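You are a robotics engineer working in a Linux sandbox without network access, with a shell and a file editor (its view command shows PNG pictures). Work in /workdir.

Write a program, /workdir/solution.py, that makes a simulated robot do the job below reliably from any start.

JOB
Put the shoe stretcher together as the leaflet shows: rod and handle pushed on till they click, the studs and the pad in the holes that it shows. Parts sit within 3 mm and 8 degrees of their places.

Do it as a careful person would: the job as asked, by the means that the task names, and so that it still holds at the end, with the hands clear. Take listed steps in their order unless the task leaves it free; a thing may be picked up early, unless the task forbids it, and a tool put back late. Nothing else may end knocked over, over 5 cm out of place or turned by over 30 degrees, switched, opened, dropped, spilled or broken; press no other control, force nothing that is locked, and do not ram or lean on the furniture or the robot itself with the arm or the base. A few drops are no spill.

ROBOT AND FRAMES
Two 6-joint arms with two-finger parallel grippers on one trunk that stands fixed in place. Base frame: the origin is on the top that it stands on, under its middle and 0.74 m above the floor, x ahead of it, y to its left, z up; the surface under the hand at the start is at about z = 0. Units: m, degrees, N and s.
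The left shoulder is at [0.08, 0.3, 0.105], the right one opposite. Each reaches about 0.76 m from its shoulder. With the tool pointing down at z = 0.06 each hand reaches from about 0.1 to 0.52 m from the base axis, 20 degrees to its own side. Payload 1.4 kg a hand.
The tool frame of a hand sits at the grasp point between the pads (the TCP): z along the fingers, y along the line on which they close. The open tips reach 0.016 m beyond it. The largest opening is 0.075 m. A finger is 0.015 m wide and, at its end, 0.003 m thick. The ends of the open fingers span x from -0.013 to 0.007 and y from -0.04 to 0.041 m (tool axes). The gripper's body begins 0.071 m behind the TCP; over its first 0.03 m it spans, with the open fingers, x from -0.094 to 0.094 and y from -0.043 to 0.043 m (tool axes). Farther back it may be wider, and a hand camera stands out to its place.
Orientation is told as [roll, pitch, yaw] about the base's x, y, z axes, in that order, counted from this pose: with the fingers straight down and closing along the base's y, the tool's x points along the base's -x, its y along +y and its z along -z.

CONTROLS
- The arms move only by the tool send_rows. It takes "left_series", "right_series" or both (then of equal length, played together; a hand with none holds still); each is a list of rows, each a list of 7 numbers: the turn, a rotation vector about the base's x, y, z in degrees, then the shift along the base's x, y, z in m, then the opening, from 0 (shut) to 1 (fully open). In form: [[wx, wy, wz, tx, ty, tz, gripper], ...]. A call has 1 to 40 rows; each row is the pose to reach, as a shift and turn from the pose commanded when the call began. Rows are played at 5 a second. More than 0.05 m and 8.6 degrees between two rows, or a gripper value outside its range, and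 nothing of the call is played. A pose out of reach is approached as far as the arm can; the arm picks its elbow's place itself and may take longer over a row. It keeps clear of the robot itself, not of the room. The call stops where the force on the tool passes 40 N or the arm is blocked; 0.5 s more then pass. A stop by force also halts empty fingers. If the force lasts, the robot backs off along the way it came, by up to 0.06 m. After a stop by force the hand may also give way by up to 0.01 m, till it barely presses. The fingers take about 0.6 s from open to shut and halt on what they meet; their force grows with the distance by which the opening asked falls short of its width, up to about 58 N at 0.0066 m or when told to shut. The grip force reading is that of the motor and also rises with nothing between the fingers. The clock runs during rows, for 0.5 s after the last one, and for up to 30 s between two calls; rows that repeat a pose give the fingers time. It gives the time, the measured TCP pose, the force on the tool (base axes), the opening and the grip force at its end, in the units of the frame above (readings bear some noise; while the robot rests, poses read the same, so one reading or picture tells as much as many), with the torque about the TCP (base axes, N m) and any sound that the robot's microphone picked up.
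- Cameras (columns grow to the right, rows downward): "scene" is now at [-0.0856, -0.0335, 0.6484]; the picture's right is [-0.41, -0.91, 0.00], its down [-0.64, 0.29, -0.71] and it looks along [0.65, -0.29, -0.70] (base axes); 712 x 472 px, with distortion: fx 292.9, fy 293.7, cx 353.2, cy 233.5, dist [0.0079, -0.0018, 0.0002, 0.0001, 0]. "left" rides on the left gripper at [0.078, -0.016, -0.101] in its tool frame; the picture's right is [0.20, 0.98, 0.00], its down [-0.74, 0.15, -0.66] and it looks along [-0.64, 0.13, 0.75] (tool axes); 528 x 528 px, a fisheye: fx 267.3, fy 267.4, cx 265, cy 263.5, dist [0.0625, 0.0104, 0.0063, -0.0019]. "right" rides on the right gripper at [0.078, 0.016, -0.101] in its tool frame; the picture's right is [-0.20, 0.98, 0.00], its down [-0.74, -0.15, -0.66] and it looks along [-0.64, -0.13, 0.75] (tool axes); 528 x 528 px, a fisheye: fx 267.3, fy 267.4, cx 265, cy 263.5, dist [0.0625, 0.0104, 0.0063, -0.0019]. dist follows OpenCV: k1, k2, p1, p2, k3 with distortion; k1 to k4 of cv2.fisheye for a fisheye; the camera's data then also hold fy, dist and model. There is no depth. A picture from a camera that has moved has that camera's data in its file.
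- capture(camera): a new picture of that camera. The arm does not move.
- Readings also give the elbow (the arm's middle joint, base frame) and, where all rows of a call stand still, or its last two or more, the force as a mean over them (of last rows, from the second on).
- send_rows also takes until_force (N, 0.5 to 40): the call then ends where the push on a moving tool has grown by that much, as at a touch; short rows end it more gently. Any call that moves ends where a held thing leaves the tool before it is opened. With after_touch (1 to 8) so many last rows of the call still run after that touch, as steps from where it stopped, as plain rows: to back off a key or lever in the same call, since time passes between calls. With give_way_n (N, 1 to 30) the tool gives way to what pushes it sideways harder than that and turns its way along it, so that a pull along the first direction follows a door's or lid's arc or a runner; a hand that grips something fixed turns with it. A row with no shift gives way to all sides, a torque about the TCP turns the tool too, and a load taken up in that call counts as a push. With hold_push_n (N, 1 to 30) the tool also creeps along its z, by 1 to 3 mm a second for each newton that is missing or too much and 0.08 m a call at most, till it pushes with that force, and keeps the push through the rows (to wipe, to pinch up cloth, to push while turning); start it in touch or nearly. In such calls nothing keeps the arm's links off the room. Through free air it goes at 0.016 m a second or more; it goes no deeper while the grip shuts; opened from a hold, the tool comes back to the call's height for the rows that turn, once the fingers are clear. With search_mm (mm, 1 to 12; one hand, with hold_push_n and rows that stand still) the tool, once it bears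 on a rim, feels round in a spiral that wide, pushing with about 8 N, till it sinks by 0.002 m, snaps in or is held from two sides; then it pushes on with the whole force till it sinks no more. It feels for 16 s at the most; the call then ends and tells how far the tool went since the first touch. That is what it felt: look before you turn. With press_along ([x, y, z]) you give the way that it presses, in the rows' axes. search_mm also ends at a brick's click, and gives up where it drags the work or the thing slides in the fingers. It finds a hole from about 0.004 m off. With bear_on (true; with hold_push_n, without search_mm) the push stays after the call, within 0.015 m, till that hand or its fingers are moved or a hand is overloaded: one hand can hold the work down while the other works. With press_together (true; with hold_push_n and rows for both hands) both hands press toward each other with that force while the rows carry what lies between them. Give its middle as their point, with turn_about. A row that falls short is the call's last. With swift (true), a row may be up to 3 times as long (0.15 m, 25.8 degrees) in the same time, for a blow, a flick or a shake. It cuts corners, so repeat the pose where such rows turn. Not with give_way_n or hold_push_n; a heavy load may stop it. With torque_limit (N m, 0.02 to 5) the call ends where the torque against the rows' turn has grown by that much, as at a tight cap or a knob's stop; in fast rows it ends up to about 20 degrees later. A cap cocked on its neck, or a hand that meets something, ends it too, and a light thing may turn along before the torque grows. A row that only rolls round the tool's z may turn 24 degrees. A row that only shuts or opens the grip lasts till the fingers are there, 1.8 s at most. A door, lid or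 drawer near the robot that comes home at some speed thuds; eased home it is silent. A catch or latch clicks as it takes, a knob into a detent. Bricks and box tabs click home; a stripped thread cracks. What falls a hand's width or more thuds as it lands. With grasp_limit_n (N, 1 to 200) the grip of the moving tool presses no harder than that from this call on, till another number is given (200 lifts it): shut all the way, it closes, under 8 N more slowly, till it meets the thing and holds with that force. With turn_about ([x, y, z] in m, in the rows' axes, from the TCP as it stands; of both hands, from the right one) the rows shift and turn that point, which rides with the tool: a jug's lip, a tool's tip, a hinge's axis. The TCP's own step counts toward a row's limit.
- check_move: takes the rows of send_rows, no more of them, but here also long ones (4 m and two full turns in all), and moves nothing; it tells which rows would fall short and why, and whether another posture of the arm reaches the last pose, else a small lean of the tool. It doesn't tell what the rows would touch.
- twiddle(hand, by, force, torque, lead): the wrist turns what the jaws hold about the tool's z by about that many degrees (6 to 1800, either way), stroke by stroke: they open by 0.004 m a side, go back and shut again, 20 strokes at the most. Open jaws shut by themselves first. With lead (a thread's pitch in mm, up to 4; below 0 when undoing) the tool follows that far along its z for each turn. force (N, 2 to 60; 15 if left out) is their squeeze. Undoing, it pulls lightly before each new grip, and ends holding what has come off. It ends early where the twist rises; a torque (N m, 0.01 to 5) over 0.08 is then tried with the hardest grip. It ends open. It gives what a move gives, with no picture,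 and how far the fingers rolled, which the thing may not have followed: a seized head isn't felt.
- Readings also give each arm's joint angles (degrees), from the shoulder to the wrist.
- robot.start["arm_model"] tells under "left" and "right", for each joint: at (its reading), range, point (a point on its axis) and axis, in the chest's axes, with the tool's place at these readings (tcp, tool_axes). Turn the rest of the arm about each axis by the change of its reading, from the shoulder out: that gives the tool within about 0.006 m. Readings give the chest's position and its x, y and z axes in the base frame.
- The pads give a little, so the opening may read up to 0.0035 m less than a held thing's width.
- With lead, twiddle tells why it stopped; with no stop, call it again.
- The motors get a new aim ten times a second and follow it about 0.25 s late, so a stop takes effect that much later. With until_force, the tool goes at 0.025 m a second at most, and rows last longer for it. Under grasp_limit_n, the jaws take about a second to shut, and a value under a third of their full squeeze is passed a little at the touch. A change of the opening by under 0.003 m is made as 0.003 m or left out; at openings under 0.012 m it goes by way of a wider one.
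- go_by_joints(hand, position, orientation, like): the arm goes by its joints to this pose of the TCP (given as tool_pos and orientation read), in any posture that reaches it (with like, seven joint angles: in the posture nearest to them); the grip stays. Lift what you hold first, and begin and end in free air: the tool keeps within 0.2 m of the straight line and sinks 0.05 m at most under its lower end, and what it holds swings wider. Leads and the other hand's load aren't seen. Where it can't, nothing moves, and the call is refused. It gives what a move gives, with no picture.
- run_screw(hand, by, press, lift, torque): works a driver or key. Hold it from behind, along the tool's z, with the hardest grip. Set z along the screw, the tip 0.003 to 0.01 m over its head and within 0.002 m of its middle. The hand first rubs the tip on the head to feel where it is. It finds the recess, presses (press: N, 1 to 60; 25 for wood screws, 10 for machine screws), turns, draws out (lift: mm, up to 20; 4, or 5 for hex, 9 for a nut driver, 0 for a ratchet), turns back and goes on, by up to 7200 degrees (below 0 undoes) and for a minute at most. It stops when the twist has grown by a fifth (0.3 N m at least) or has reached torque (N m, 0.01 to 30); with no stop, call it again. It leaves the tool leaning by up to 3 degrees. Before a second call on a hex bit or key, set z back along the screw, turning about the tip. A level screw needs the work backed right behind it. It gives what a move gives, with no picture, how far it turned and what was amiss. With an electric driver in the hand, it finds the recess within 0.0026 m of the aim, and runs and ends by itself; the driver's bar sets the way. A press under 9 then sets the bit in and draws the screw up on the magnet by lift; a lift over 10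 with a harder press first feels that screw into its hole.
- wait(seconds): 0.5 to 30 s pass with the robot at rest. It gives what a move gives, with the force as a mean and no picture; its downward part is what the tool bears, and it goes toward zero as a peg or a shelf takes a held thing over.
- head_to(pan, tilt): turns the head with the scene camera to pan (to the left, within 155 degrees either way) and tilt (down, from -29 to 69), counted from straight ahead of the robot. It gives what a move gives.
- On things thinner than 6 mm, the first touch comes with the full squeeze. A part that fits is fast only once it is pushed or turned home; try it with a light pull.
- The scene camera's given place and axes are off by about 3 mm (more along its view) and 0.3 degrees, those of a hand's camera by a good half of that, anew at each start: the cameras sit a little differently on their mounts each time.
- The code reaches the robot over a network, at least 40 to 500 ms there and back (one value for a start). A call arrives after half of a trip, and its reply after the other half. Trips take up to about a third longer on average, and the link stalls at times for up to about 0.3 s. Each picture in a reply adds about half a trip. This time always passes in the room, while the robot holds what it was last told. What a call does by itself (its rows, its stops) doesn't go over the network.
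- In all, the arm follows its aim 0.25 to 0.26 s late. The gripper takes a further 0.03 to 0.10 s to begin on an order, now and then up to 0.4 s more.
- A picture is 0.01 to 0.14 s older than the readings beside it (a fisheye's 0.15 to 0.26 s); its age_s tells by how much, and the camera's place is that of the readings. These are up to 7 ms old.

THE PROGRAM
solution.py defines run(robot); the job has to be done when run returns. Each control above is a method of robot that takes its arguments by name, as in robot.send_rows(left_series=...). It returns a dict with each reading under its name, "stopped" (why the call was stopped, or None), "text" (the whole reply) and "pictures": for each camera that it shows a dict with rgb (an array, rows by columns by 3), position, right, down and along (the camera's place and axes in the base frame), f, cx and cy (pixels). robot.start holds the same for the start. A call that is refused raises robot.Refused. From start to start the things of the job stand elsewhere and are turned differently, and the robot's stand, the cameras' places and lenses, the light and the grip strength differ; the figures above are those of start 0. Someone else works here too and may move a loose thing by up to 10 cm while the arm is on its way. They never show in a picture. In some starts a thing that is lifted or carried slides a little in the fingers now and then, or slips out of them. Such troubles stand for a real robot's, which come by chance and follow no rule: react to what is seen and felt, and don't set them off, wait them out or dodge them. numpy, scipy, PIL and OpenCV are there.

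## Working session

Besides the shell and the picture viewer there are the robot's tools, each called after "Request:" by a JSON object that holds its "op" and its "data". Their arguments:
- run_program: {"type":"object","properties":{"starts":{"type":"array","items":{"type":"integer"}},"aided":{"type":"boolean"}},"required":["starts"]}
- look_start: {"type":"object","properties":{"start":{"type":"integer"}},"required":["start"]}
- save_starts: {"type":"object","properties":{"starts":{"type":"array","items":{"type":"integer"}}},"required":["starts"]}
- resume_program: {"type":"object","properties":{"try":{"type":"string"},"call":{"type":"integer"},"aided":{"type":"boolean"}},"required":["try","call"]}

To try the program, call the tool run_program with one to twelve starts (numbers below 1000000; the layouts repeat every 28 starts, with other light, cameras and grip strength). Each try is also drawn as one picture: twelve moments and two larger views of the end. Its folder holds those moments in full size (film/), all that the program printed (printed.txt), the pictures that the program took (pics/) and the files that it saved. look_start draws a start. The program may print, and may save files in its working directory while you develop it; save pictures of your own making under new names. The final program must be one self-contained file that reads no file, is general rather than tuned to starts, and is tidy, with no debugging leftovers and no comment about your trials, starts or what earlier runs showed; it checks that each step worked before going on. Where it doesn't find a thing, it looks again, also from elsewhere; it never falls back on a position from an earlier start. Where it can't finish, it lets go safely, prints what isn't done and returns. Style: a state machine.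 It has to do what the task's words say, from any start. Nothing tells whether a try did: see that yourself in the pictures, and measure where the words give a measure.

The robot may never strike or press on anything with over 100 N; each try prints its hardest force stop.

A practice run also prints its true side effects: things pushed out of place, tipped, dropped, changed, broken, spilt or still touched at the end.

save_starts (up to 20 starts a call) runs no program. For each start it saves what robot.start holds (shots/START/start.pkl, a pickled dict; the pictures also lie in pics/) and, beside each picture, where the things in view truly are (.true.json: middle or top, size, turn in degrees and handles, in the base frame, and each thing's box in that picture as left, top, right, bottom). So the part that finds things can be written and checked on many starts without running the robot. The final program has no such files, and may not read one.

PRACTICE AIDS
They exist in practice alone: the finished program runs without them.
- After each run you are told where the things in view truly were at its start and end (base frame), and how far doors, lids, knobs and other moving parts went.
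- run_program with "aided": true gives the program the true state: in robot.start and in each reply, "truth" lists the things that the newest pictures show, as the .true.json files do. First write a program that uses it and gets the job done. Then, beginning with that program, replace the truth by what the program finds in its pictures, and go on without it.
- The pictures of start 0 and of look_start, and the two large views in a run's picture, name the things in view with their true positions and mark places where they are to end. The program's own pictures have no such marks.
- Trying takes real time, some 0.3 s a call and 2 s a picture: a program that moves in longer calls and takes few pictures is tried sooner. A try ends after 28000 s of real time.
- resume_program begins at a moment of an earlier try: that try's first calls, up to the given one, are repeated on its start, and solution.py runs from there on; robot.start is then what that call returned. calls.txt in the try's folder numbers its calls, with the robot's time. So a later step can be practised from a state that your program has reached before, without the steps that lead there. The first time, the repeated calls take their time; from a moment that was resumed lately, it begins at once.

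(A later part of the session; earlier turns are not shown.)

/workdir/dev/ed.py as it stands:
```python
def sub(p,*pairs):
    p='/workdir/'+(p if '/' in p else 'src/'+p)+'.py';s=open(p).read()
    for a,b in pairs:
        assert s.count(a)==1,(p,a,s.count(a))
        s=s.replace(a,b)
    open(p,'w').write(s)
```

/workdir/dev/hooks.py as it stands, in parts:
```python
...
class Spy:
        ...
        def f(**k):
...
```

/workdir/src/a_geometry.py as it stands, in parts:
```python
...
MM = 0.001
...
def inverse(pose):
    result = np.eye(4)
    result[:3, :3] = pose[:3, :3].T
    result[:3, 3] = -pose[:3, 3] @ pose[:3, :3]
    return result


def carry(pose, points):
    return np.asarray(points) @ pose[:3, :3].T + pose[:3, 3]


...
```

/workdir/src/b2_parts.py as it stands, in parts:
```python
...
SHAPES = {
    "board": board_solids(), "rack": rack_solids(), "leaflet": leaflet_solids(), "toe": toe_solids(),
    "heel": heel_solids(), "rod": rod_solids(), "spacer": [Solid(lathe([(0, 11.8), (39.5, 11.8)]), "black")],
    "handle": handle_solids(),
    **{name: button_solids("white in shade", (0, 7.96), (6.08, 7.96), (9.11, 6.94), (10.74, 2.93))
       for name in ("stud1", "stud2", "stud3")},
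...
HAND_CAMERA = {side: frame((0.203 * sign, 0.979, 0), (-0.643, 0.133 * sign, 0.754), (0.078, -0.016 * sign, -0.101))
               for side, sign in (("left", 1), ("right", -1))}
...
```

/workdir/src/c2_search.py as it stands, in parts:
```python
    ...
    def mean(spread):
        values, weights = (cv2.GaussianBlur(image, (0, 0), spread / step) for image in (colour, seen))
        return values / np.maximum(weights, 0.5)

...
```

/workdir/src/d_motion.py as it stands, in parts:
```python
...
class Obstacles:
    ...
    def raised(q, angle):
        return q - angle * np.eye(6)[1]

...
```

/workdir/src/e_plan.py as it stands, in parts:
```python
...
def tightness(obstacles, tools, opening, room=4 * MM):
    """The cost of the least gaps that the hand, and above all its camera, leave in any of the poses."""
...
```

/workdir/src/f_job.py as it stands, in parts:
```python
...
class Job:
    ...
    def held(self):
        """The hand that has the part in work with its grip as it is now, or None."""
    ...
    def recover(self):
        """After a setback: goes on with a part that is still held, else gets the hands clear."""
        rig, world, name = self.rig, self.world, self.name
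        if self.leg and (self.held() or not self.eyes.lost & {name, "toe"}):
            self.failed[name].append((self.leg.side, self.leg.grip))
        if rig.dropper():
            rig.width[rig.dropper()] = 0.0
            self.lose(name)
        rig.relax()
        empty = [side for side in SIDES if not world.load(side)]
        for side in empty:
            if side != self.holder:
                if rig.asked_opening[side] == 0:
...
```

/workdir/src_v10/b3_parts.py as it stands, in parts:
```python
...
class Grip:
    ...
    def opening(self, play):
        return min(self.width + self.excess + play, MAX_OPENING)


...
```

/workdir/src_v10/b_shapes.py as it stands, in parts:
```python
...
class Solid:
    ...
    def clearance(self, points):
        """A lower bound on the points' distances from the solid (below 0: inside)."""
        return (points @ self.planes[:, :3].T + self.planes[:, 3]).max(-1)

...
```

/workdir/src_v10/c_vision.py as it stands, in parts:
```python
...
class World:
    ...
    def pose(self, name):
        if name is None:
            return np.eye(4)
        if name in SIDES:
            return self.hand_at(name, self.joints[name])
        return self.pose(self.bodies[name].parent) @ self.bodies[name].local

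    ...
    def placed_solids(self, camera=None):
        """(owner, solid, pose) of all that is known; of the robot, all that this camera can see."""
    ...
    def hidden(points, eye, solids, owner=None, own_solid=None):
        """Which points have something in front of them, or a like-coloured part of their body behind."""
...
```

View /workdir/v/f279577.png

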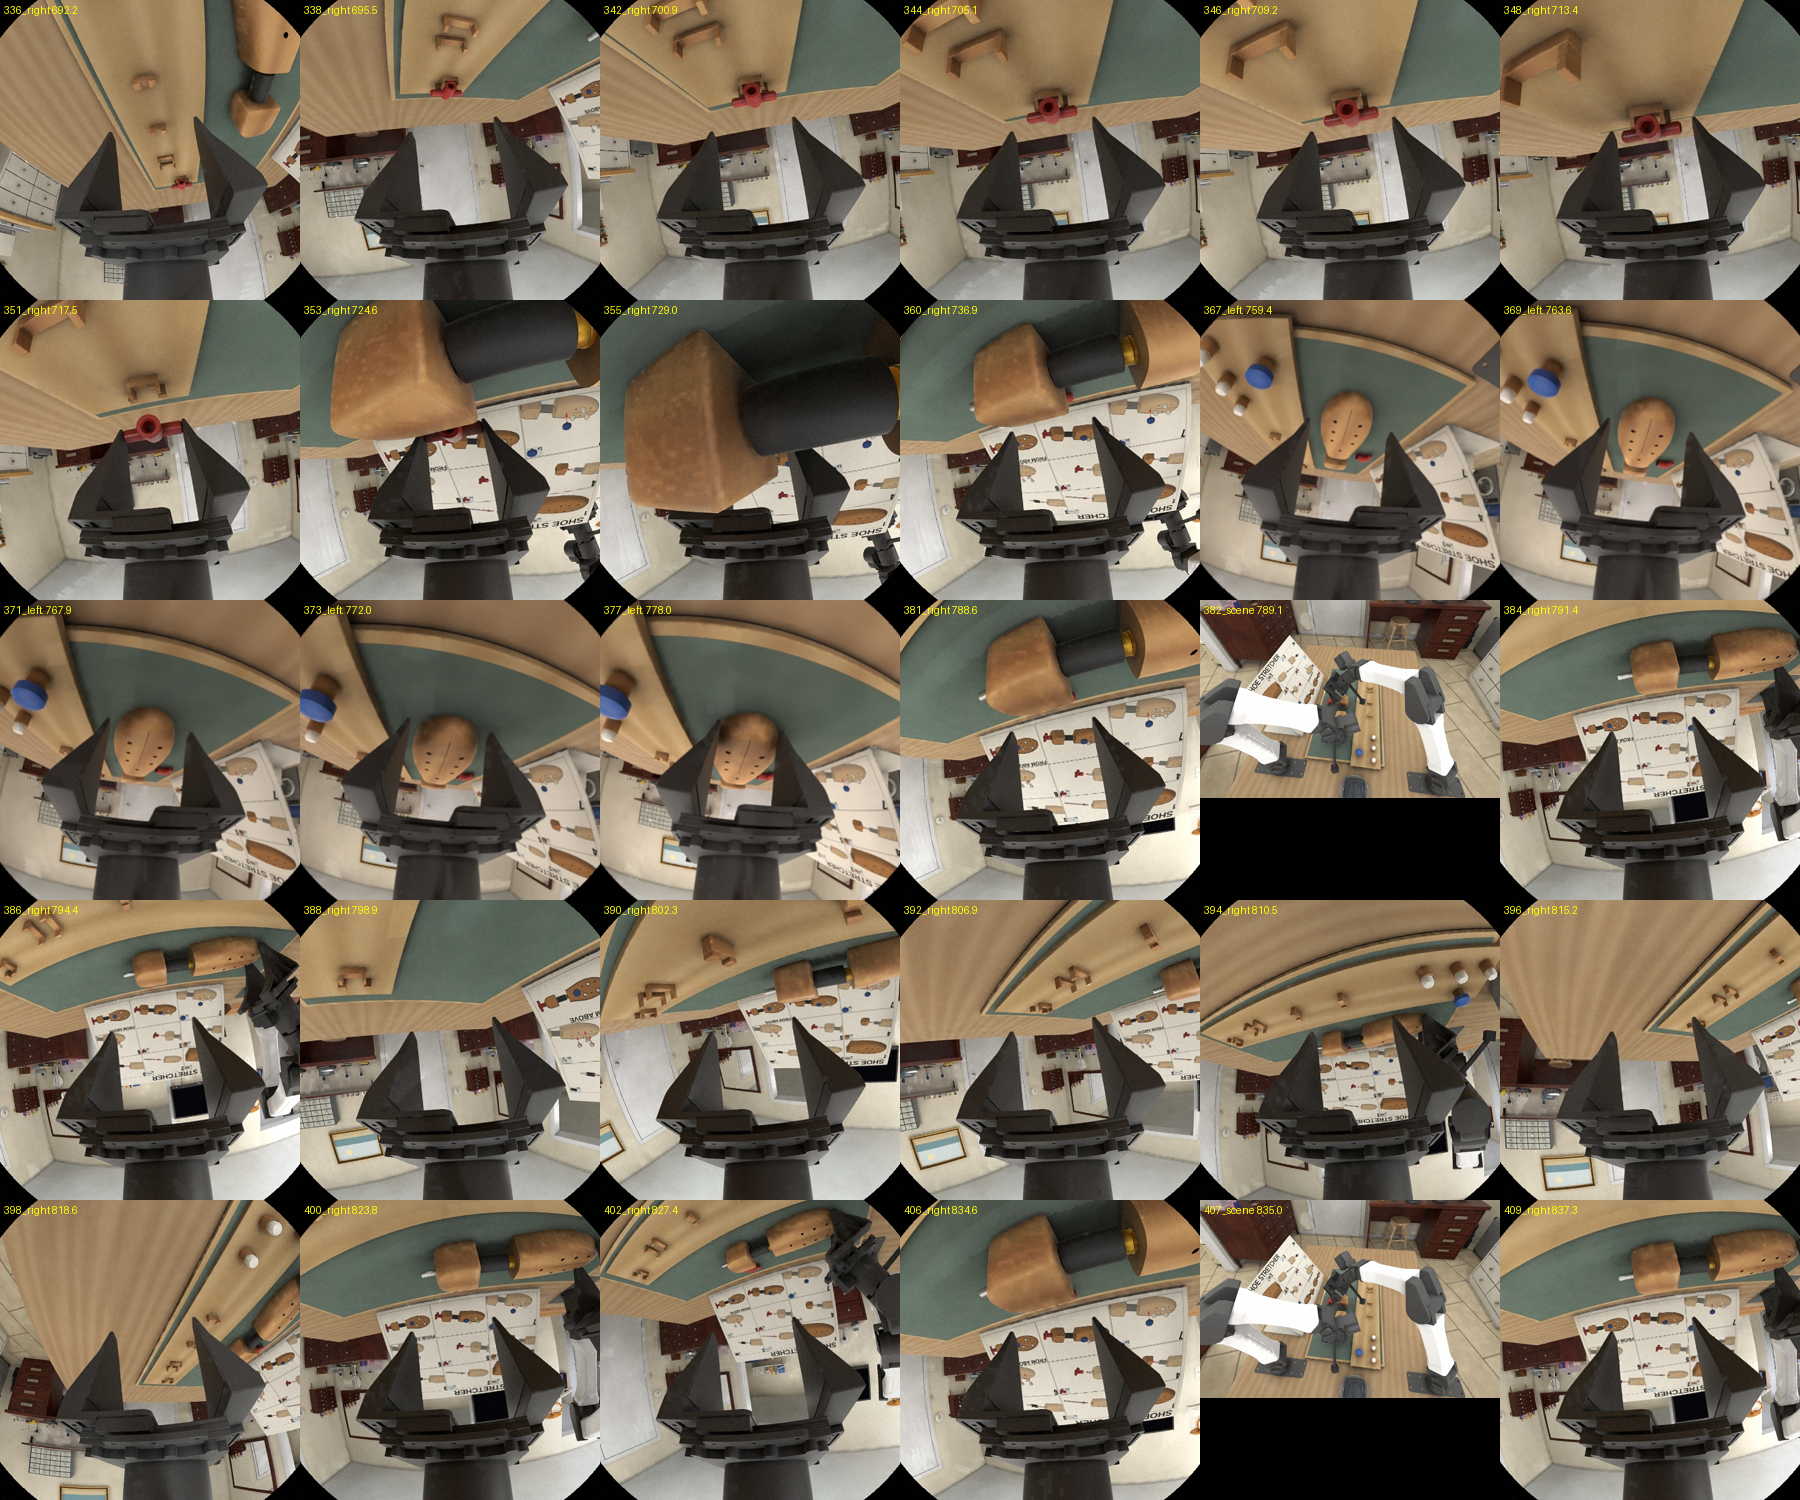

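```bash
cd /workdir && cat src/e_plan.py
```

```text
# ---------------------------------------------------------------- planning

HOVER = 0.06  # the hand comes straight along its fingers from this far off
LIFT = 0.025
SHORT = 4 * MM  # the fingers need room beside a stud until it is this near its seat
FORK_OPENING = 0.056
LEAST_GAP = 0.5 * MM
CAMERA_ROOM = 0.012  # a part that slips in the fingers takes the camera far off its planned way
LEAST_BERTH, BERTH = 0.006, 0.025  # the robot lets its arms' aims come so near to each other; and a comfortable gap
REGRIP_COST = 3.0
SQUEEZE = 24
RACK_WAY, HOOK_PLAY = 0.03, 8 * MM
HAND_CORNERS = box((0.09, -0.09), (-0.03, 0.03), (-0.07,))
STAGES = [(0.13, 0.03), (0.13, 0.1), (0.19, 0.02), (0.19, 0.07), (0.25, 0.05), (0.19, 0.115), (0.07, 0.11), (0.0, 0.11)]


def backed_off(tool, distance):
    return tool @ shift(0, 0, -distance)


def raised(tool, height):
    return shift(0, 0, height) @ tool


def awkwardness(world, side, tools):
    """The cost of tool poses: for a leaning hand, joints near their limits and a stretched elbow."""
    room = joint_room(world.rough_joints(side, tools))
    cost = (np.maximum(1 - room / (12 * DEG), 0) ** 2).sum(-1) + 2 * np.maximum(1 - room[..., 2] / (45 * DEG), 0)
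    cost += (np.arccos(np.clip(-tools[..., 2, 2], -1, 1)) / (55 * DEG)) ** 2 + (tools[..., 2, 1] / 0.5) ** 2
    lowest = tools[..., 2, 3] + (tools[..., 2, :3] @ HAND_CORNERS.T).min(-1)
    return np.where((room.min(-1) > JOINT_MARGIN) & (lowest > -0.01), cost, np.inf)


def tightness(obstacles, tools, opening, room=4 * MM):
    """The cost of the least gaps that the hand, and above all its camera, leave in any of the poses."""
    gap = room
    for tool in tools:
        q = obstacles.world.joints_for(obstacles.side, tool)
        gap = obstacles.gap(q, opening, gap) if is_sound(obstacles.side, q) else 0
        if gap < LEAST_GAP:
            return math.inf
    cameras = [(CAMERA_BLOCK, tool @ HAND_CAMERA[obstacles.side]) for tool in tools]
    return 0.5 * (1 - gap / room) + 1.5 * (1 - obstacles.solids_gap(cameras, CAMERA_ROOM) / CAMERA_ROOM)


def cheapest(costs, extra_cost):
    """The (cost, index) that is least once extra_cost(index), which is slow and never below 0, is added."""
    best = (math.inf, None)
    for index in np.argsort(costs):
        if costs[index] >= best[0]:
            break
        best = min(best, (costs[index] + extra_cost(index), index), key=lambda entry: entry[0])
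    return best


def likeness(grip, other):
    """1 for grips from the same direction, fading to 0 for others."""
    return math.exp(-(np.linalg.norm(turn_between(grip.tool, other.tool)) / (20 * DEG)) ** 2)


def holding_lean(world, side, q, push):
    """The fork's lean against a push. The mat's friction takes most of it, which keeps the arms' aims apart."""
    force = 0.35 * push * world.pose("toe")[:3, 0] - np.clip(6 + 0.7 * push, 10, 25) * EZ
    return lean_for(world, side, q, force, carry(world.hand_at(side, q), TIP_LENGTH * EZ))


def plan_fork(world, side):
    """The tool's pose in the toe block's frame at which the fingers stand like a fork before its nose."""
    toe, obstacles = world.pose("toe"), Obstacles(world, side, (*world.load(side), OTHER[side], OTHER[side] + " arm"))
    options = list(itertools.product(np.arange(-65, 66, 5) * DEG, (0, 1)))
    forks = np.array([shift(-0.139, 0, TIP_HALF_WIDTH * math.sin(abs(pitch)) - 0.020) @ turn(pitch * EY) @ FINGERS_DOWN
                      @ turn(flip * math.pi * EZ) @ shift(0, 0, -TIP_LENGTH) for pitch, flip in options])
    tools = np.stack([toe @ forks, backed_off(toe @ forks, HOVER)], axis=1)
    costs = awkwardness(world, side, tools).max(1) + [((pitch + 45 * DEG) / (22 * DEG)) ** 2 + flip for pitch, flip in options]

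    def extra_cost(index):
        q = world.joints_for(side, tools[index, 0])
        return tightness(obstacles, tools[index], MAX_OPENING) + 3 * (not bearable(q, holding_lean(world, side, q, 30)))

    index = cheapest(costs, extra_cost)[1]
    return None if index is None else forks[index]


def plan_view(world, side, point, shunned=()):
    """(cost, joint angles) for a good look at a point, from elsewhere than the `shunned` camera places."""
    outward = heading(point - SHOULDER[side])
    options = list(itertools.product(np.arange(-60, 61, 20) * DEG, np.arange(0, 61, 15) * DEG, (0.12, 0.17, 0.24, 0.32)))
    tools = np.array([backed_off(shift(point) @ turn((outward + yaw) * EZ) @ turn(-pitch * EY) @ FINGERS_DOWN, distance)
                      for yaw, pitch, distance in options])
    eyes = (tools @ world.hand_camera(side))[:, :3, 3]
    costs = awkwardness(world, side, tools) + [0.3 * yaw ** 2 + 8 * distance for yaw, _, distance in options]
    costs += 3 * np.maximum(0.4 - (eyes - point)[:, 2] / np.linalg.norm(eyes - point, axis=1), 0)
    for place in shunned:
        costs += 3 * (np.linalg.norm(eyes - place, axis=1) < 0.08)
    obstacles = Obstacles(world, side, berth=2)
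    blinds = [entry for entry in world.placed_solids() if entry[0] in ("leaflet", OTHER[side], OTHER[side] + " arm")]

    def extra_cost(index):
        q = world.joints_for(side, tools[index])
        free = is_sound(side, q) and obstacles.gap(q, MAX_OPENING, 0.035) >= 0.035
        return 0 if free and not world.hidden(point[None], eyes[index], blinds)[0] else math.inf

    cost, index = cheapest(costs, extra_cost)
    return cost, None if index is None else world.joints_for(side, tools[index])


def room_to_draw(world):
    """How far the board can be slid along its length toward the robot."""
    obstacles = Obstacles(world, "left", [*world.family("board"), "right", "right arm"])
    board = [(SHAPES["board"][1], raised(world.pose("board"), 4 * MM) @ shift(-way, 0, 0)) for way in np.arange(0, 0.1, 0.005)]
    free = list(itertools.takewhile(lambda entry: obstacles.solids_gap([entry], 3 * MM) >= 3 * MM, board))
    return 0.005 * max(len(free) - 1, 0)


def plan_hook(world):
    """(side, tool pose in the rack's frame) that has a hand's shut fingers just behind the rod's nearer cradle."""
    rack, obstacles = world.pose("rack"), {side: Obstacles(world, side) for side in SIDES}
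    options = [(side, shift(-0.043 + HOOK_PLAY + TIP_HALF_WIDTH, -0.0093, 0.013) @ turn(pitch * EY) @ FINGERS_DOWN
                @ shift(0, 0, -TIP_LENGTH)) for side in SIDES for pitch in np.arange(-10, 21, 10) * DEG]
    tools = [rack @ np.array([tool, shift(-RACK_WAY - HOOK_PLAY, 0, HOVER) @ tool]) for _, tool in options]
    costs = np.array([awkwardness(world, side, ends).max() for (side, _), ends in zip(options, tools)])
    index = cheapest(costs, lambda index: tightness(obstacles[options[index][0]], tools[index], 0))[1]
    return None if index is None else options[index]


def squeezing_force(board, side, squeeze, push):
    return push * board[:3, 0] + squeeze * board[:3, 1] * (1 if side == "right" else -1)


def plan_squeeze(world, distance):
    """For each hand the pose, in the board's frame, at which its shut fingers touch the board's long edge."""
    board, ways = world.pose("board"), (0, distance / 2, distance)
    options = list(itertools.product(np.arange(-0.26, 0.1, 0.02), np.arange(-40, 41, 10) * DEG))
    poses = {side: np.array([shift(x, sign * (BOARD_WIDTH / 2 + 4 * MM), TIP_HALF_WIDTH * math.sin(abs(pitch)) - 0.0075)
                             @ turn(pitch * EY) @ FINGERS_DOWN @ shift(0, 0, -TIP_LENGTH) for x, pitch in options])
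             for side, sign in zip(SIDES, (1, -1))}
    tools = {side: np.stack([board @ shift(way, 0, 0) @ poses[side] for way in ways], axis=1) for side in SIDES}
    costs = sum(awkwardness(world, side, tools[side]).max(1) for side in SIDES) + [3 * abs(x) for x, _ in options]
    obstacles = {side: Obstacles(world, side, ["board", OTHER[side], OTHER[side] + " arm"]) for side in SIDES}

    def extra_cost(index):
        cost = 0
        for side in SIDES:
            ends = tools[side][index]
            cost += tightness(obstacles[side], [raised(tool, height) for tool in ends for height in (0.004, HOVER)], 0)
            for tool in ends:
                q, force = world.joints_for(side, tool), squeezing_force(board, side, SQUEEZE, 10 * np.sign(distance))
                cost += 2 * (not bearable(q, lean_for(world, side, q, force, carry(tool, TIP_LENGTH * EZ))))
        return cost

    index = cheapest(costs, extra_cost)[1]
    return None if index is None else {side: poses[side][index] for side in SIDES}


class Leg:
    """One carry of a part: the hand, the grip, the twin that is gripped, and where the part goes.

    goal: its pose on the mat in the board's frame or, if it `mounts`, its twin at the seat.
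    fork: where the other hand has to stand meanwhile, or None.
    """

    def __init__(self, side, grip, twin, goal, mounts, fork):
        self.side, self.grip, self.twin, self.goal, self.mounts, self.fork = side, grip, twin, goal, mounts, fork


class Table:
    """The costs of holding a part in each of some poses, by each hand and grip.

    They begin as lower bounds; the slow check for room is made only where it matters.
    """

    def __init__(self, world, poses, holds, sweep, extra_cost):
        self.poses, self.holds, self.sweep, self.extra_cost = np.array(poses), holds, sweep, extra_cost
        grips = np.array([grip.tool for _, grip in holds])
        self.costs = np.full((len(poses), len(holds)), np.inf)
        self.checked = np.zeros(self.costs.shape, bool)
        for side in SIDES:
            own = np.array([hand == side for hand, _ in holds])
            for row, pose in zip(self.costs, self.poses):
                row[own] = np.max([awkwardness(world, side, tools) for tools in sweep(pose @ grips[own])], axis=0)

    def check(self, place, hold):
        """Makes a cost exact; tells whether it was so already."""
        if self.checked[place, hold]:
            return True
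        side, grip = self.holds[hold]
        self.costs[place, hold] += self.extra_cost(side, grip, self.sweep(self.poses[place] @ grip.tool))
        self.checked[place, hold] = True
        return False


class Planner:
    """Finds the cheapest way of a part to its seat, with stops on the mat to take it anew if need be.

    held: the (side, grip) that has the part already. failed: the (side, grip) that are to be avoided.
    """

    def __init__(self, world, name, engaged=False, held=None, failed=()):
        self.world, self.name, self.part = world, name, PARTS[name]
        self.forks = {side: plan_fork(world, OTHER[side]) if self.part.on_rod else None for side in SIDES}
        self.obstacles = {side: Obstacles(world, side, (name, OTHER[side], OTHER[side] + " arm"), self.holder_solids(side))
                          for side in SIDES}
        self.seat = world.pose("toe") @ self.part.seat
        self.holds = list(itertools.product(SIDES, self.part.grips)) + [held] * (held is not None)
        self.efforts = np.array([grip.cost + sum(likeness(grip, other) for hand, other in failed if hand == side)
                                 for side, grip in self.holds])
        self.mount = Table(world, [self.seat @ twin for twin in self.part.twins], self.holds, self.mount_sweep, self.mount_cost)
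        self.mount.costs[:, [not grip.mounts or (self.part.on_rod and self.forks[side] is None)
                             for side, grip in self.holds]] = np.inf
        self.pick = self.mount if engaged else self.top_table([world.pose(name) @ twin for twin in self.part.twins], True)
        if held:
            self.pick.costs[:], self.pick.checked[:] = np.inf, True
            self.pick.costs[0, -1] = 0
        self.stage = None

    def holder_solids(self, side):
        if self.forks[side] is None:
            return []
        tool = self.world.pose("toe") @ self.forks[side]
        chain = self.world.true_chain(OTHER[side], self.world.joints_for(OTHER[side], tool))
        return [(solid, tool @ pose) for solid, pose in hand_solids(OTHER[side], FORK_OPENING)] + arm_solids(chain)

    def top_table(self, poses, given=False):
        """Where the part's pose or the grip is given and can't be chosen, the fingertips may have to touch the mat."""
        def extra_cost(side, grip, tools):
            cost = tightness(self.obstacles[side], tools, grip.opening(0.016))
            if math.isinf(cost) and (given or grip not in self.part.grips):
                height = 3 * MM if given else 6 * MM
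                return 2 + tightness(self.obstacles[side], [raised(tool, height) for tool in tools], grip.opening(0.016))
            return cost

        return Table(self.world, poses, self.holds, lambda tool: [tool, raised(tool, LIFT), backed_off(tool, HOVER)], extra_cost)

    def mount_sweep(self, tool):
        axis = self.seat[:3, 0]
        return [shift(axis * SHORT * (not self.part.on_rod)) @ tool, shift(axis * (self.part.entry + 0.012)) @ tool,
                backed_off(tool, 0.04)]

    def mount_cost(self, side, grip, tools):
        """Besides room, a mount needs reach to spare and a posture in which most of the part's push can be given."""
        world, other = self.world, OTHER[side]
        cost = tightness(self.obstacles[side], tools, grip.opening(0.008))
        if math.isinf(cost):
            return cost
        postures = [world.joints_for(side, tool) for tool in tools]
        q, lean = postures[0], lean_for(world, side, postures[0], -self.seat[:3, 0], self.seat[:3, 3])
        fork = world.joints_for(other, world.pose("toe") @ self.forks[side]) if self.part.on_rod else None

        def can_push(share):
            force = share * self.part.push
            if not (self.part.clicks and bearable(q, force * lean)):
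                return bearable(q, force * lean)
            return arms_gap({side: q + force * lean, other: fork + holding_lean(world, other, fork, force)}) > LEAST_BERTH

        share = max(itertools.takewhile(can_push, (0.25, 0.5, 0.7, 0.8, 0.9, 1)), default=0)
        cost += 8 * (1 - share)
        cost += 1.5 * (not is_sound(side, world.joints_for(side, raised(shift(0.01 * self.seat[:3, 0]) @ tools[1], 0.015))))
        if self.part.on_rod:
            cost += 3 * max(BERTH - min(arms_gap({side: q, other: fork}) for q in postures), 0) / 0.01
        return cost if share > 0.5 else math.inf

    def stages(self, rests):
        """The Table of the poses on the mat in which the part has room."""
        poses = [self.world.pose("board") @ shift(*place, 0) @ turn(yaw * DEG * EZ) @ rest
                 for place in STAGES for yaw in range(0, 360, 15) for rest in rests]
        gaps = [self.obstacles["left"].solids_gap(part_solids(self.name, raised(pose, 7 * MM)), 6 * MM) for pose in poses]
        return self.top_table([pose for pose, gap in zip(poses, gaps) if gap >= 6 * MM])

    def chain(self, stops):
        """The cheapest way with so many stops, by the present costs: (cost, [(table, place, hold), ...])."""
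        onward = [self.mount.costs.min(0) + self.efforts]
        for _ in range(stops):
            resting = (self.stage.costs + onward[-1]).min(1, keepdims=True) + REGRIP_COST
            onward.append((self.stage.costs + resting).min(0) + self.efforts)
        totals = self.pick.costs + onward.pop()
        place, hold = np.unravel_index(totals.argmin(), totals.shape)
        entries = [(self.pick, place, hold)]
        while onward:
            leaving = self.stage.costs + onward.pop()
            place = (self.stage.costs[:, hold] + leaving.min(1)).argmin()
            entries += [(self.stage, place, hold), (self.stage, place, leaving[place].argmin())]
            hold = entries[-1][2]
        return totals.min(), entries + [(self.mount, self.mount.costs[:, hold].argmin(), hold)]

    def first_leg(self):
        """The first Leg of the cheapest way, or None."""
        self.cost, self.entries = math.inf, None
        for stops in range(1 if self.pick is self.mount else 4):
            if self.cost < (stops + 0.5) * REGRIP_COST:
                break
            if stops == 1:
                self.stage = self.stages(self.part.rests[:1 if is_usual(self.name, self.world.pose(self.name)) else None])
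            while True:
                cost, entries = self.chain(stops)
                if cost >= self.cost:
                    break
                if all([table.check(place, hold) for table, place, hold in entries]):
                    self.cost, self.entries = cost, entries
        if self.entries is None:
            return None
        (_, twin, hold), (table, place, _) = self.entries[:2]
        mounts = table is self.mount
        goal = self.part.twins[place] if mounts else inverse(self.world.pose("board")) @ table.poses[place]
        side, grip = self.holds[hold]
        return Leg(side, grip, self.part.twins[twin], goal, mounts, self.forks[side] if mounts else None)

    def last_leg(self):
        """The Leg that sets a held part down on the mat with the side up that is up now, or None."""
        table = self.stages([lying(self.name, shift(-self.world.pose(self.name)[:3, 3]) @ self.world.pose(self.name))])
        while np.isfinite(table.costs[:, -1].min()):
            place = table.costs[:, -1].argmin()
            if table.check(place, -1):
                return Leg(*self.holds[-1], np.eye(4), inverse(self.world.pose("board")) @ table.poses[place], False, None)
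        return None
```

```bash
cd /workdir && sed -n 1,130p src/d_motion.py; cat src/b_shapes.py
```

```text
# ---------------------------------------------------------------- moving

OTHER = {"left": "right", "right": "left"}
JOINT_MARGIN = 2 * DEG
ROW_LENGTH, ROW_TURN = 0.035, 6.5 * DEG
TRAVEL_GAP = 0.025
WRIST_OUT = 0.09  # nearer to the first joint's axis, the tool's pose hardly tells that joint's angle
MOST_LEAN = 29 * DEG  # an arm whose joint lies farther off its aim stops as blocked
MOST_BIAS = np.array([1.5, 2, 2, 4, 4, 4]) * DEG  # a joint that rests farther off is held back by something
# A joint sticks anywhere near its aim. Shaking the aim, ever less, leaves the joint in the middle.
SHAKE = np.array([0.6, 1.5, -1.3, 1.2, 1.2, 1.2]) * DEG
FADING = [1, -0.9, 0.8, -0.7, 0.6, -0.52, 0.44, -0.36, 0.28, -0.2, 0.1, 0, 0]


class Trouble(Exception):
    """A step did not go as planned."""


class Crowding(Trouble):
    """The robot keeps its arms from coming any nearer to each other."""


class Obstacles:
    """All that an arm and its load must not touch. berth: how many times wider a gap to the other arm has to be."""

    def __init__(self, world, side, ignore=(), extra=(), berth=1):
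        self.world, self.side = world, side
        self.load = [(solid, world.relative(name, side)) for name in world.load(side) if name not in ignore
                     for solid in SHAPES[name] if solid.opaque]
        solids = [(None, solid, np.eye(4)) for solid in (TABLE, *STAND)] + [(None, *entry) for entry in extra]
        solids += [(name, solid, pose) for name, solid, pose in world.placed_solids()
                   if solid.opaque and name not in (*ignore, side + " arm") and world.root(name) != side]
        self.planes = [solid.planes @ inverse(pose) - [0, 0, 0, solid.margin] for _, solid, pose in solids]
        self.probes = [carry(pose, solid.probes) for _, solid, pose in solids]
        self.margins = [solid.margin for _, solid, _ in solids]
        self.weights = np.array([1 / berth if name in (OTHER[side], OTHER[side] + " arm") else 1 for name, _, _ in solids])
        self.all_planes = np.vstack(self.planes)
        self.firsts = np.cumsum([0] + [len(planes) for planes in self.planes[:-1]])

    def solids_gap(self, solids, enough):
        """The least distance of the placed solids from the obstacles, or `enough`."""
        centres = np.array([[*carry(pose, solid.centre), 1] for solid, pose in solids])
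        least = np.maximum.reduceat(centres @ self.all_planes.T, self.firsts, axis=1)
        least -= np.array([[solid.radius + solid.margin] for solid, _ in solids])
        result = enough
        for i, j in zip(*np.nonzero(least * self.weights < enough)):
            solid, pose = solids[i]
            planes = self.planes[j] @ pose
            gap = (solid.probes @ planes[:, :3].T + planes[:, 3]).max(1).min() - solid.margin
            if (gap - solid.radius) * self.weights[j] < result:
                inner = solid.clearance(carry(inverse(pose), self.probes[j])).min()
                result = min(result, min(gap, inner - solid.margin - self.margins[j]) * self.weights[j])
        return result

    def gap(self, q, opening, enough=TRAVEL_GAP):
        """The least distance of the arm, its hand and its load from anything, or `enough`."""
        hand, limbs = self.world.hand_at(self.side, q), arm_solids(self.world.true_chain(self.side, q))
        solids = [(solid, hand @ pose) for solid, pose in hand_solids(self.side, opening) + self.load]
        points = np.vstack([carry(pose, solid.corners) for solid, pose in solids])
        own = min(solid.clearance(carry(inverse(pose), points)).min() for solid, pose in limbs[:2])
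        return min(own + 0.01, self.solids_gap(solids + limbs[2:], enough))


def wrist_out(side, q):
    chain = Chain(side, q)
    return np.cross(chain.points[4] - chain.points[0], chain.axes[1])[2]


def is_sound(side, q):
    """Whether a posture is one to plan with."""
    return joint_room(q).min() >= JOINT_MARGIN and wrist_out(side, q) >= WRIST_OUT


def dense(side, corners, length=ROW_LENGTH, angle=ROW_TURN):
    """Joint angles along straight lines from corner to corner, in short steps; without the first corner."""
    path = []
    for start, end in zip(corners, corners[1:]):
        tools = [Chain(side, q).tool for q in np.linspace(start, end, 7)]
        steps = max(max(np.linalg.norm(step[3:]) / length, np.linalg.norm(step[:3]) / angle)
                    for step in map(step_between, tools, tools[1:]))
        path += list(np.linspace(start, end, 2 + int(6 * steps))[1:])
    return path


def find_route(obstacles, start, goal, opening, room, dice):
    """Corners of a way that leaves all things `room`, less only near its ends; or None."""
    side = obstacles.side
    ends = [(Chain(side, q).tool[:3, 3], obstacles.gap(q, opening) - 1.5 * MM) for q in (start, goal)]
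    least_out = min(WRIST_OUT, *(wrist_out(side, q) - 2 * MM for q in (start, goal)))

    def is_free(corners, room=room):
        path = dense(side, corners, 0.015, 5 * DEG)[:-1]
        for i in sorted(range(len(path)), key=lambda i: i % 5):
            ways = [(np.linalg.norm(Chain(side, path[i]).tool[:3, 3] - end), gap) for end, gap in ends]
            need = min(room, *(0.2 * way + (gap if way < 0.03 else max(gap, -4 * MM)) for way, gap in ways))
            if wrist_out(side, path[i]) < least_out or obstacles.gap(path[i], opening, need) < need:
                return False
        return True

    def raised(q, angle):
        return q - angle * np.eye(6)[1]

    if is_free([start, goal]):
        return [start, goal]
    level = max(end[2] for end, _ in ends)
    if obstacles.load:  # it is kept low, so that it doesn't fall far if it slips
        tools = np.array([Chain(side, q).tool for q in np.linspace(start, goal, 6)])
        for share, lift in itertools.product((0.8, 0.6), np.arange(0.012, 0.08, 0.012)):
            tools[:, 2, 3] = level + lift
            corners = [start, *solve_joints(side, tools), goal]
            if all(is_sound(side, q) for q in corners[1:-1]) and is_free(corners, share * room):
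                return corners
    for first, last in ((3, 3), (6, 6), (12, 12), (0, 15), (15, 0), (22, 22)):
        corners = [start, raised(start, first * DEG), raised(goal, last * DEG), goal]
        if is_free(corners):
            return corners
    reached = [[start]], [[goal]]
    for attempt in range(500):
        near, far = reached[attempt % 2], reached[1 - attempt % 2]
        way = near[dice.integers(len(near))]
        corner = way[-1] + dice.normal(0, 18 * DEG, 6) * dice.uniform(0.2, 1.3)
        corner += dice.uniform(0, 0.4) * (far[0][0] - way[-1])
        if obstacles.load and Chain(side, corner).tool[2, 3] > level + 0.04 + attempt * 0.5 * MM:
            continue
        if is_sound(side, corner) and obstacles.gap(corner, opening) >= room and is_free([way[-1], corner]):
            near.append(way + [corner])
            for rest in sorted(far, key=lambda other: len(other) + np.abs(other[-1] - corner).sum())[:2]:
                if is_free([corner, rest[-1]]):
# ---------------------------------------------------------------- shapes

class Solid:
    """A convex piece of a thing, given by its corners in millimetres.

    colour: what its outline is matched to (None: it only hides and blocks). roughness: how far the
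    model may be off. margin: by how much it is widened where it hides other things. upright: it is
    the bright band on a mirroring rod, which stays on top however the rod is rolled.
    """

    def __init__(self, corners, colour=None, roughness=0.1, margin=0.5, opaque=True, samples=70, blur=0.3,
                 upright=False):
        hull = ConvexHull(np.asarray(corners, float) * MM)
        self.corners = hull.points[hull.vertices]
        self.colour, self.opaque, self.samples, self.blur = colour, opaque, samples, blur
        self.roughness, self.margin, self.upright = roughness * MM, margin * MM, upright
        self.centre = (self.corners.min(0) + self.corners.max(0)) / 2
        self.radius = np.linalg.norm(self.corners - self.centre, axis=1).max()
        _, first, plane_of = np.unique(np.round(hull.equations, 6) + 0.0, axis=0, return_index=True, return_inverse=True)
        self.planes, plane_of = hull.equations[first], plane_of.ravel()
        self.thickness = max(np.ptp(self.corners, axis=0).min(), np.sort(np.ptp(self.corners, axis=0))[1] / 2)
        edges = [(*np.delete(hull.simplices[i], k), plane_of[i], plane_of[j])
                 for i, row in enumerate(hull.neighbors) for k, j in enumerate(row) if plane_of[i] < plane_of[j]]
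        edges = np.array(edges)
        self.edge_ends, self.edge_planes = hull.points[edges[:, :2]], edges[:, 2:]
        gap = np.clip(self.radius / 8, 2.5 * MM, 20 * MM)
        along = np.vstack([np.linspace(a, b, 2 + int(np.linalg.norm(b - a) / gap)) for a, b in self.edge_ends])
        along = along[np.argsort(-np.linalg.norm(along - self.centre, axis=1))]
        self.probes = along[np.unique(np.round(along / gap), axis=0, return_index=True)[1]]

    def clearance(self, points):
        """A lower bound on the points' distances from the solid (below 0: inside)."""
        return (points @ self.planes[:, :3].T + self.planes[:, 3]).max(-1)

    def span(self, eye, rays, margin):
        """The distances at which rays enter and leave the solid."""
        height = self.planes[:, :3] @ eye + self.planes[:, 3] - margin
        closing = rays @ self.planes[:, :3].T
        distance = -height / np.where(np.abs(closing) < 1e-12, 1e-12, closing)
        entering = closing <= -1e-12
        return np.where(entering, distance, -np.inf).max(1), np.where(entering, np.inf, distance).min(1)

    def outline(self, eye, spacing):
        """Points on the outline as seen from `eye`, `spacing` radians apart, and their outward normals."""
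        facing = self.planes[:, :3] @ eye + self.planes[:, 3] > 0
        ends = self.edge_ends[facing[self.edge_planes[:, 0]] != facing[self.edge_planes[:, 1]]] - eye
        if len(ends) == 0:
            return np.zeros((0, 3)), np.zeros((0, 3))
        normals = np.cross(ends[:, 0], ends[:, 1])
        angles = np.arctan2(np.linalg.norm(normals, axis=1), np.einsum("ij,ij->i", ends[:, 0], ends[:, 1]))
        normals = unit(normals) * -np.sign(normals @ (self.centre - eye))[:, None]
        passed = np.cumsum(angles)
        marks = np.arange(spacing / 2, passed[-1], spacing)
        edge = np.searchsorted(passed, marks)
        left = passed[edge] - marks
        weights = np.column_stack([np.sin(left), np.sin(angles[edge] - left)]) / np.linalg.norm(ends[edge], axis=2)
        weights /= weights.sum(1, keepdims=True)
        return eye + np.einsum("ij,ijk->ik", weights, ends[edge]), normals[edge]


def box(xs, ys, zs):
    return np.array(list(itertools.product(xs, ys, zs)), float)


def lathe(profile, sides=32):
    """Corners of a body turned about x, from (x, radius) pairs."""
    angles = np.arange(sides) * 2 * math.pi / sides
    return np.array([[x, radius * math.cos(a), radius * math.sin(a)] for x, radius in profile for a in angles])


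def disc(centre, normal, radius, colour, **options):
    corners = lathe([(0, radius), (0.02, radius)], 20)
    return Solid(carry(frame(normal, np.cross(normal, EY), centre), corners), colour, opaque=False, **options)
```

```bash
cd /workdir && cp solution.py dev/solution_v10_clean.py && cat dev/ck.py && sed -n 1,30p dev/common.py && python3 - <<'EOF'
import glob,collections
c=collections.Counter(f.split('/')[3][:3] for f in glob.glob('/workdir/runs/04*/ck*_PLAN.pkl')+glob.glob('/workdir/runs/03[6-9]*/ck*_PLAN.pkl'))
print(c)
EOF
```

```text
exec(open('/workdir/dev/load.py').read())
exec(open('/workdir/dev/hooks.py').read())
class Dummy:
    start={};Refused=Exception
def job_at(run,name):
    f=sorted(glob.glob(rundir(run)+'/ck%s*.pkl'%name))[-1]
    return restored(Dummy(),f)
import json,pickle,numpy as np,cv2
def project(cam,P):
    P=np.asarray(P,float).reshape(-1,3)-np.asarray(cam['position'])
    x=P@np.asarray(cam['right']);y=P@np.asarray(cam['down']);z=P@np.asarray(cam['along'])
    k=cam['dist']
    if cam['model']=='fisheye':
        r=np.hypot(x,y);th=np.arctan2(r,z);t2=th*th
        td=th*(1+t2*(k[0]+t2*(k[1]+t2*(k[2]+t2*k[3]))))
        s=td/np.maximum(r,1e-12);a=x*s;b=y*s
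    else:
        a=x/z;b=y/z;r2=a*a+b*b;d=1+r2*(k[0]+r2*(k[1]+r2*k[4]))
        a,b=a*d+2*k[2]*a*b+k[3]*(r2+2*a*a),b*d+k[2]*(r2+2*b*b)+2*k[3]*a*b
    return np.c_[cam['f']*a+cam['cx'],cam['fy']*b+cam['cy']]
def warp(cam,img,O,U,V,ur,vr,res):
    u=np.arange(ur[0],ur[1],res);v=np.arange(vr[0],vr[1],res)
    uu,vv=np.meshgrid(u,v)
    P=np.asarray(O)+uu[...,None]*np.asarray(U)+vv[...,None]*np.asarray(V)
    px=project(cam,P).reshape(len(v),len(u),2).astype(np.float32)
    return cv2.remap(img,px[...,0],px[...,1],cv2.INTER_CUBIC)
def load(s):
    d=pickle.load(open(f'shots/{s}/start.pkl','rb'))
    t=json.load(open(f'shots/{s}/pics/000_scene.true.json'))['things']
    return d,t
def get(t,n): 
    r=[x for x in t if n in x['name']]
    return r[0] if r else None
def pk(f): return pickle.load(open(f,'rb'))
def bgr(c): return np.ascontiguousarray(c['rgb'][...,::-1])
def mont(ims,n,f='v/a.png'):
    h=max(i.shape[0] for i in ims);w=max(i.shape[1] for i in ims)
Counter({'041': 120, '043': 92})
```

```bash
cd /workdir && python3 - <<'EOF'
exec(open('/workdir/dev/ed.py').read())
sub('e_plan',("""        self.seat = world.pose("toe") @ self.part.seat
        self.holds""","""        self.seat, self.blinds = world.pose("toe") @ self.part.seat, blocks(world, name)
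        self.holds"""),
("""                return 2 + tightness(self.obstacles[side], [raised(tool, height) for tool in tools], grip.opening(0.016))
            return cost
""","""                cost = 2 + tightness(self.obstacles[side], [raised(tool, height) for tool in tools], grip.opening(0.016))
            return cost if math.isinf(cost) else cost + self.blindness(side, grip, tools)
"""),
("""    def mount_sweep(self, tool):""","""    def blindness(self, side, grip, tools):
        \"\"\"The cost of a block that hides the part from the hand's camera; the hand grips it in the first pose.\"\"\"
        points = carry(tools[0] @ inverse(grip.tool), np.vstack([solid.corners for solid in SHAPES[self.name]]))
        share = max(self.world.hidden(points, (tool @ HAND_CAMERA[side])[:3, 3], self.blinds).mean() for tool in tools)
        return 12 * max(share - 0.2, 0)

    def mount_sweep(self, tool):"""),
("""def holding_lean(""","""def blocks(world, but=None):
    \"\"\"The placed solids of the toe and heel blocks, which are tall enough to hide a part.\"\"\"
    return [entry for entry in world.placed_solids() if entry[0] in {"toe", "heel"} - {but}]


def holding_lean("""),
("""        costs += 3 * (np.linalg.norm(eyes - place, axis=1) < 0.08)
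""","""        costs += 3 * (np.linalg.norm(eyes - place, axis=1) < 0.08)
    beside = [(name, solid, pose) for name, solid, pose in blocks(world) if solid.clearance(carry(inverse(pose), point)) > 5 * MM]
"""),
("""        return 0 if free and not world.hidden(point[None], eyes[index], blinds)[0] else math.inf
""","""        if not free or world.hidden(point[None], eyes[index], blinds)[0]:
            return math.inf
        return 2.5 * world.hidden(point[None], eyes[index], beside)[0]
"""))
sub('f_job',("""        if self.leg and (self.held() or not self.eyes.lost & {name, "toe"}):
""","""        if self.leg and (self.held() or self.setbacks[name] > 1 or not self.eyes.lost & {name, "toe"}):
"""))
EOF
diff -r src src_v10 | grep -c '^[<>]'; awk 'length>130 {print FILENAME": "FNR": "$0}' src/*.py; grep -n "blocks" src/*.py | cut -c1-120
```

```text
66
src/b2_parts.py:6:AXIS_HEIGHT = 24  # mm, of the bores in both blocks
src/b_shapes.py:6:    colour: what its outline is matched to (None: it only hides and blocks). roughness: how far the
src/e_plan.py:63:def blocks(world, but=None):
src/e_plan.py:64:    """The placed solids of the toe and heel blocks, which are tall enough to hide a part."""
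src/e_plan.py:102:    beside = [(name, solid, pose) for name, solid, pose in blocks(world) if solid.clearance(carry(inve
src/e_plan.py:213:        self.seat, self.blinds = world.pose("toe") @ self.part.seat, blocks(world, name)
```

```bash
cd /workdir && diff src_v10/e_plan.py src/e_plan.py; grep -n "setbacks\[name\] > 1" src/f_job.py; cat dev/load.py; md5sum solution.py dev/solution_v10_clean.py
```

```text
62a63,67
> def blocks(world, but=None):
>     """The placed solids of the toe and heel blocks, which are tall enough to hide a part."""
>     return [entry for entry in world.placed_solids() if entry[0] in {"toe", "heel"} - {but}]
> 
> 
96a102
>     beside = [(name, solid, pose) for name, solid, pose in blocks(world) if solid.clearance(carry(inverse(pose), point)) > 5 * MM]
103c109,111
<         return 0 if free and not world.hidden(point[None], eyes[index], blinds)[0] else math.inf
---
>         if not free or world.hidden(point[None], eyes[index], blinds)[0]:
>             return math.inf
>         return 2.5 * world.hidden(point[None], eyes[index], beside)[0]
113c121,122
<     return 0.005 * max(len(list(itertools.takewhile(lambda entry: obstacles.solids_gap([entry], 3 * MM) >= 3 * MM, board))) - 1, 0)
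---
>     free = list(itertools.takewhile(lambda entry: obstacles.solids_gap([entry], 3 * MM) >= 3 * MM, board))
>     return 0.005 * max(len(free) - 1, 0)
204c213
<         self.seat = world.pose("toe") @ self.part.seat
---
>         self.seat, self.blinds = world.pose("toe") @ self.part.seat, blocks(world, name)
230,231c239,240
<                 return 2 + tightness(self.obstacles[side], [raised(tool, height) for tool in tools], grip.opening(0.016))
<             return cost
---
>                 cost = 2 + tightness(self.obstacles[side], [raised(tool, height) for tool in tools], grip.opening(0.016))
>             return cost if math.isinf(cost) else cost + self.blindness(side, grip, tools)
233a243,248
> 
>     def blindness(self, side, grip, tools):
>         """The cost of a block that hides the part from the hand's camera; the hand grips it in the first pose."""
>         points = carry(tools[0] @ inverse(grip.tool), np.vstack([solid.corners for solid in SHAPES[self.name]]))
>         share = max(self.world.hidden(points, (tool @ HAND_CAMERA[side])[:3, 3], self.blinds).mean() for tool in tools)
>         return 12 * max(share - 0.2, 0)
583:        if self.leg and (self.held() or self.setbacks[name] > 1 or not self.eyes.lost & {name, "toe"}):
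import sys,glob,pickle,json,time,os
sys.path.insert(0,'/workdir/dev')
for _f in ['/workdir/src/%s.py'%f for f in ['a_geometry','b_shapes','b2_parts','b3_parts','c_vision','c2_search','d_motion','e_plan','e2_eyes','f_job']]: os.path.exists(_f) and exec(compile(open(_f).read(),_f,'exec'))
from common import pk,bgr,mont,lab,crop,get,rundir
from common import load as load_start
np.set_printoptions(suppress=True,linewidth=200,precision=2)
def overlay(w,pic,names=None,k=2,show=('rack',)):
    im=cv2.resize(np.ascontiguousarray(pic.raw[...,::-1].astype(np.uint8)),None,fx=k,fy=k,interpolation=cv2.INTER_CUBIC)
    cam=w.camera_pose(pic)
    for o in w.outlines(pic,names or [b.name for b in w.known()]+['left','right']):
        off,sure=w.measure(pic,o,np.zeros((len(o.points),len(w.cov))),2.5)
        for p,a,s in zip(pic.pixels(carry(inverse(cam),o.points)),off,sure):
            cv2.circle(im,tuple(int(round(v*k+(k-1)/2)) for v in p),1 if k>1 else 0,(0,255,0) if s>0 and abs(a)<1 else (0,255,255) if s>0 else (255,128,0) if s<0 else (0,0,255),-1)
    for n,so,P in w.placed_solids(pic.camera):
        if so.colour is None and n in show:
            for p in pic.pixels(carry(inverse(cam)@P,so.outline(carry(inverse(P),cam[:3,3]),.008)[0])):cv2.circle(im,tuple(int(round(v*k+(k-1)/2)) for v in p),0,(255,0,255),-1)
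    return im[::-1,::-1] if pic.fisheye else im

def seed(w,truth):
    b=get(truth,'board');w.place('board',None,shift(*b['centre'][:2],.009)@turn(EZ*b['yaw']*DEG),[0,0,.5*DEG,3*MM,3*MM,0])
    flat=[.1*DEG,.1*DEG,1*DEG,1*MM,1*MM,.1*MM]
    w.place('rack','board',shift(0,-.09,0),flat);w.place('toe','board',shift(-.069,.0405,.024),flat)
    h=get(truth,'heel');w.place('heel',None,shift(*h['centre'][:2],.033)@turn(EZ*h['yaw']*DEG)@shift(-.0275,0,0),[0]*6);w.attach('heel','board');w.place('heel','board',w.bodies['heel'].local,np.array(flat)*[1,1,2,2,2,1])
    s=[.5*DEG]*3+[1*MM,1*MM,.5*MM]
    w.place('rod','rack',shift(-.0865,-.009,.024),s);w.place('spacer','rack',shift(.115,-.009,.026),s);w.place('handle','rack',shift(.222,.015,.025),s)
    for i,u in enumerate((-.26,-.212,-.164)):w.place('stud%d'%(i+1),'rack',shift(u,-.03,.0235)@UP,s)
    w.place('pad','rack',shift(-.235,.03,.0235)@UP,s)
5e9c8f8cb5f573c29f779a71b9ac69fb  solution.py
5e9c8f8cb5f573c29f779a71b9ac69fb  dev/solution_v10_clean.py
```

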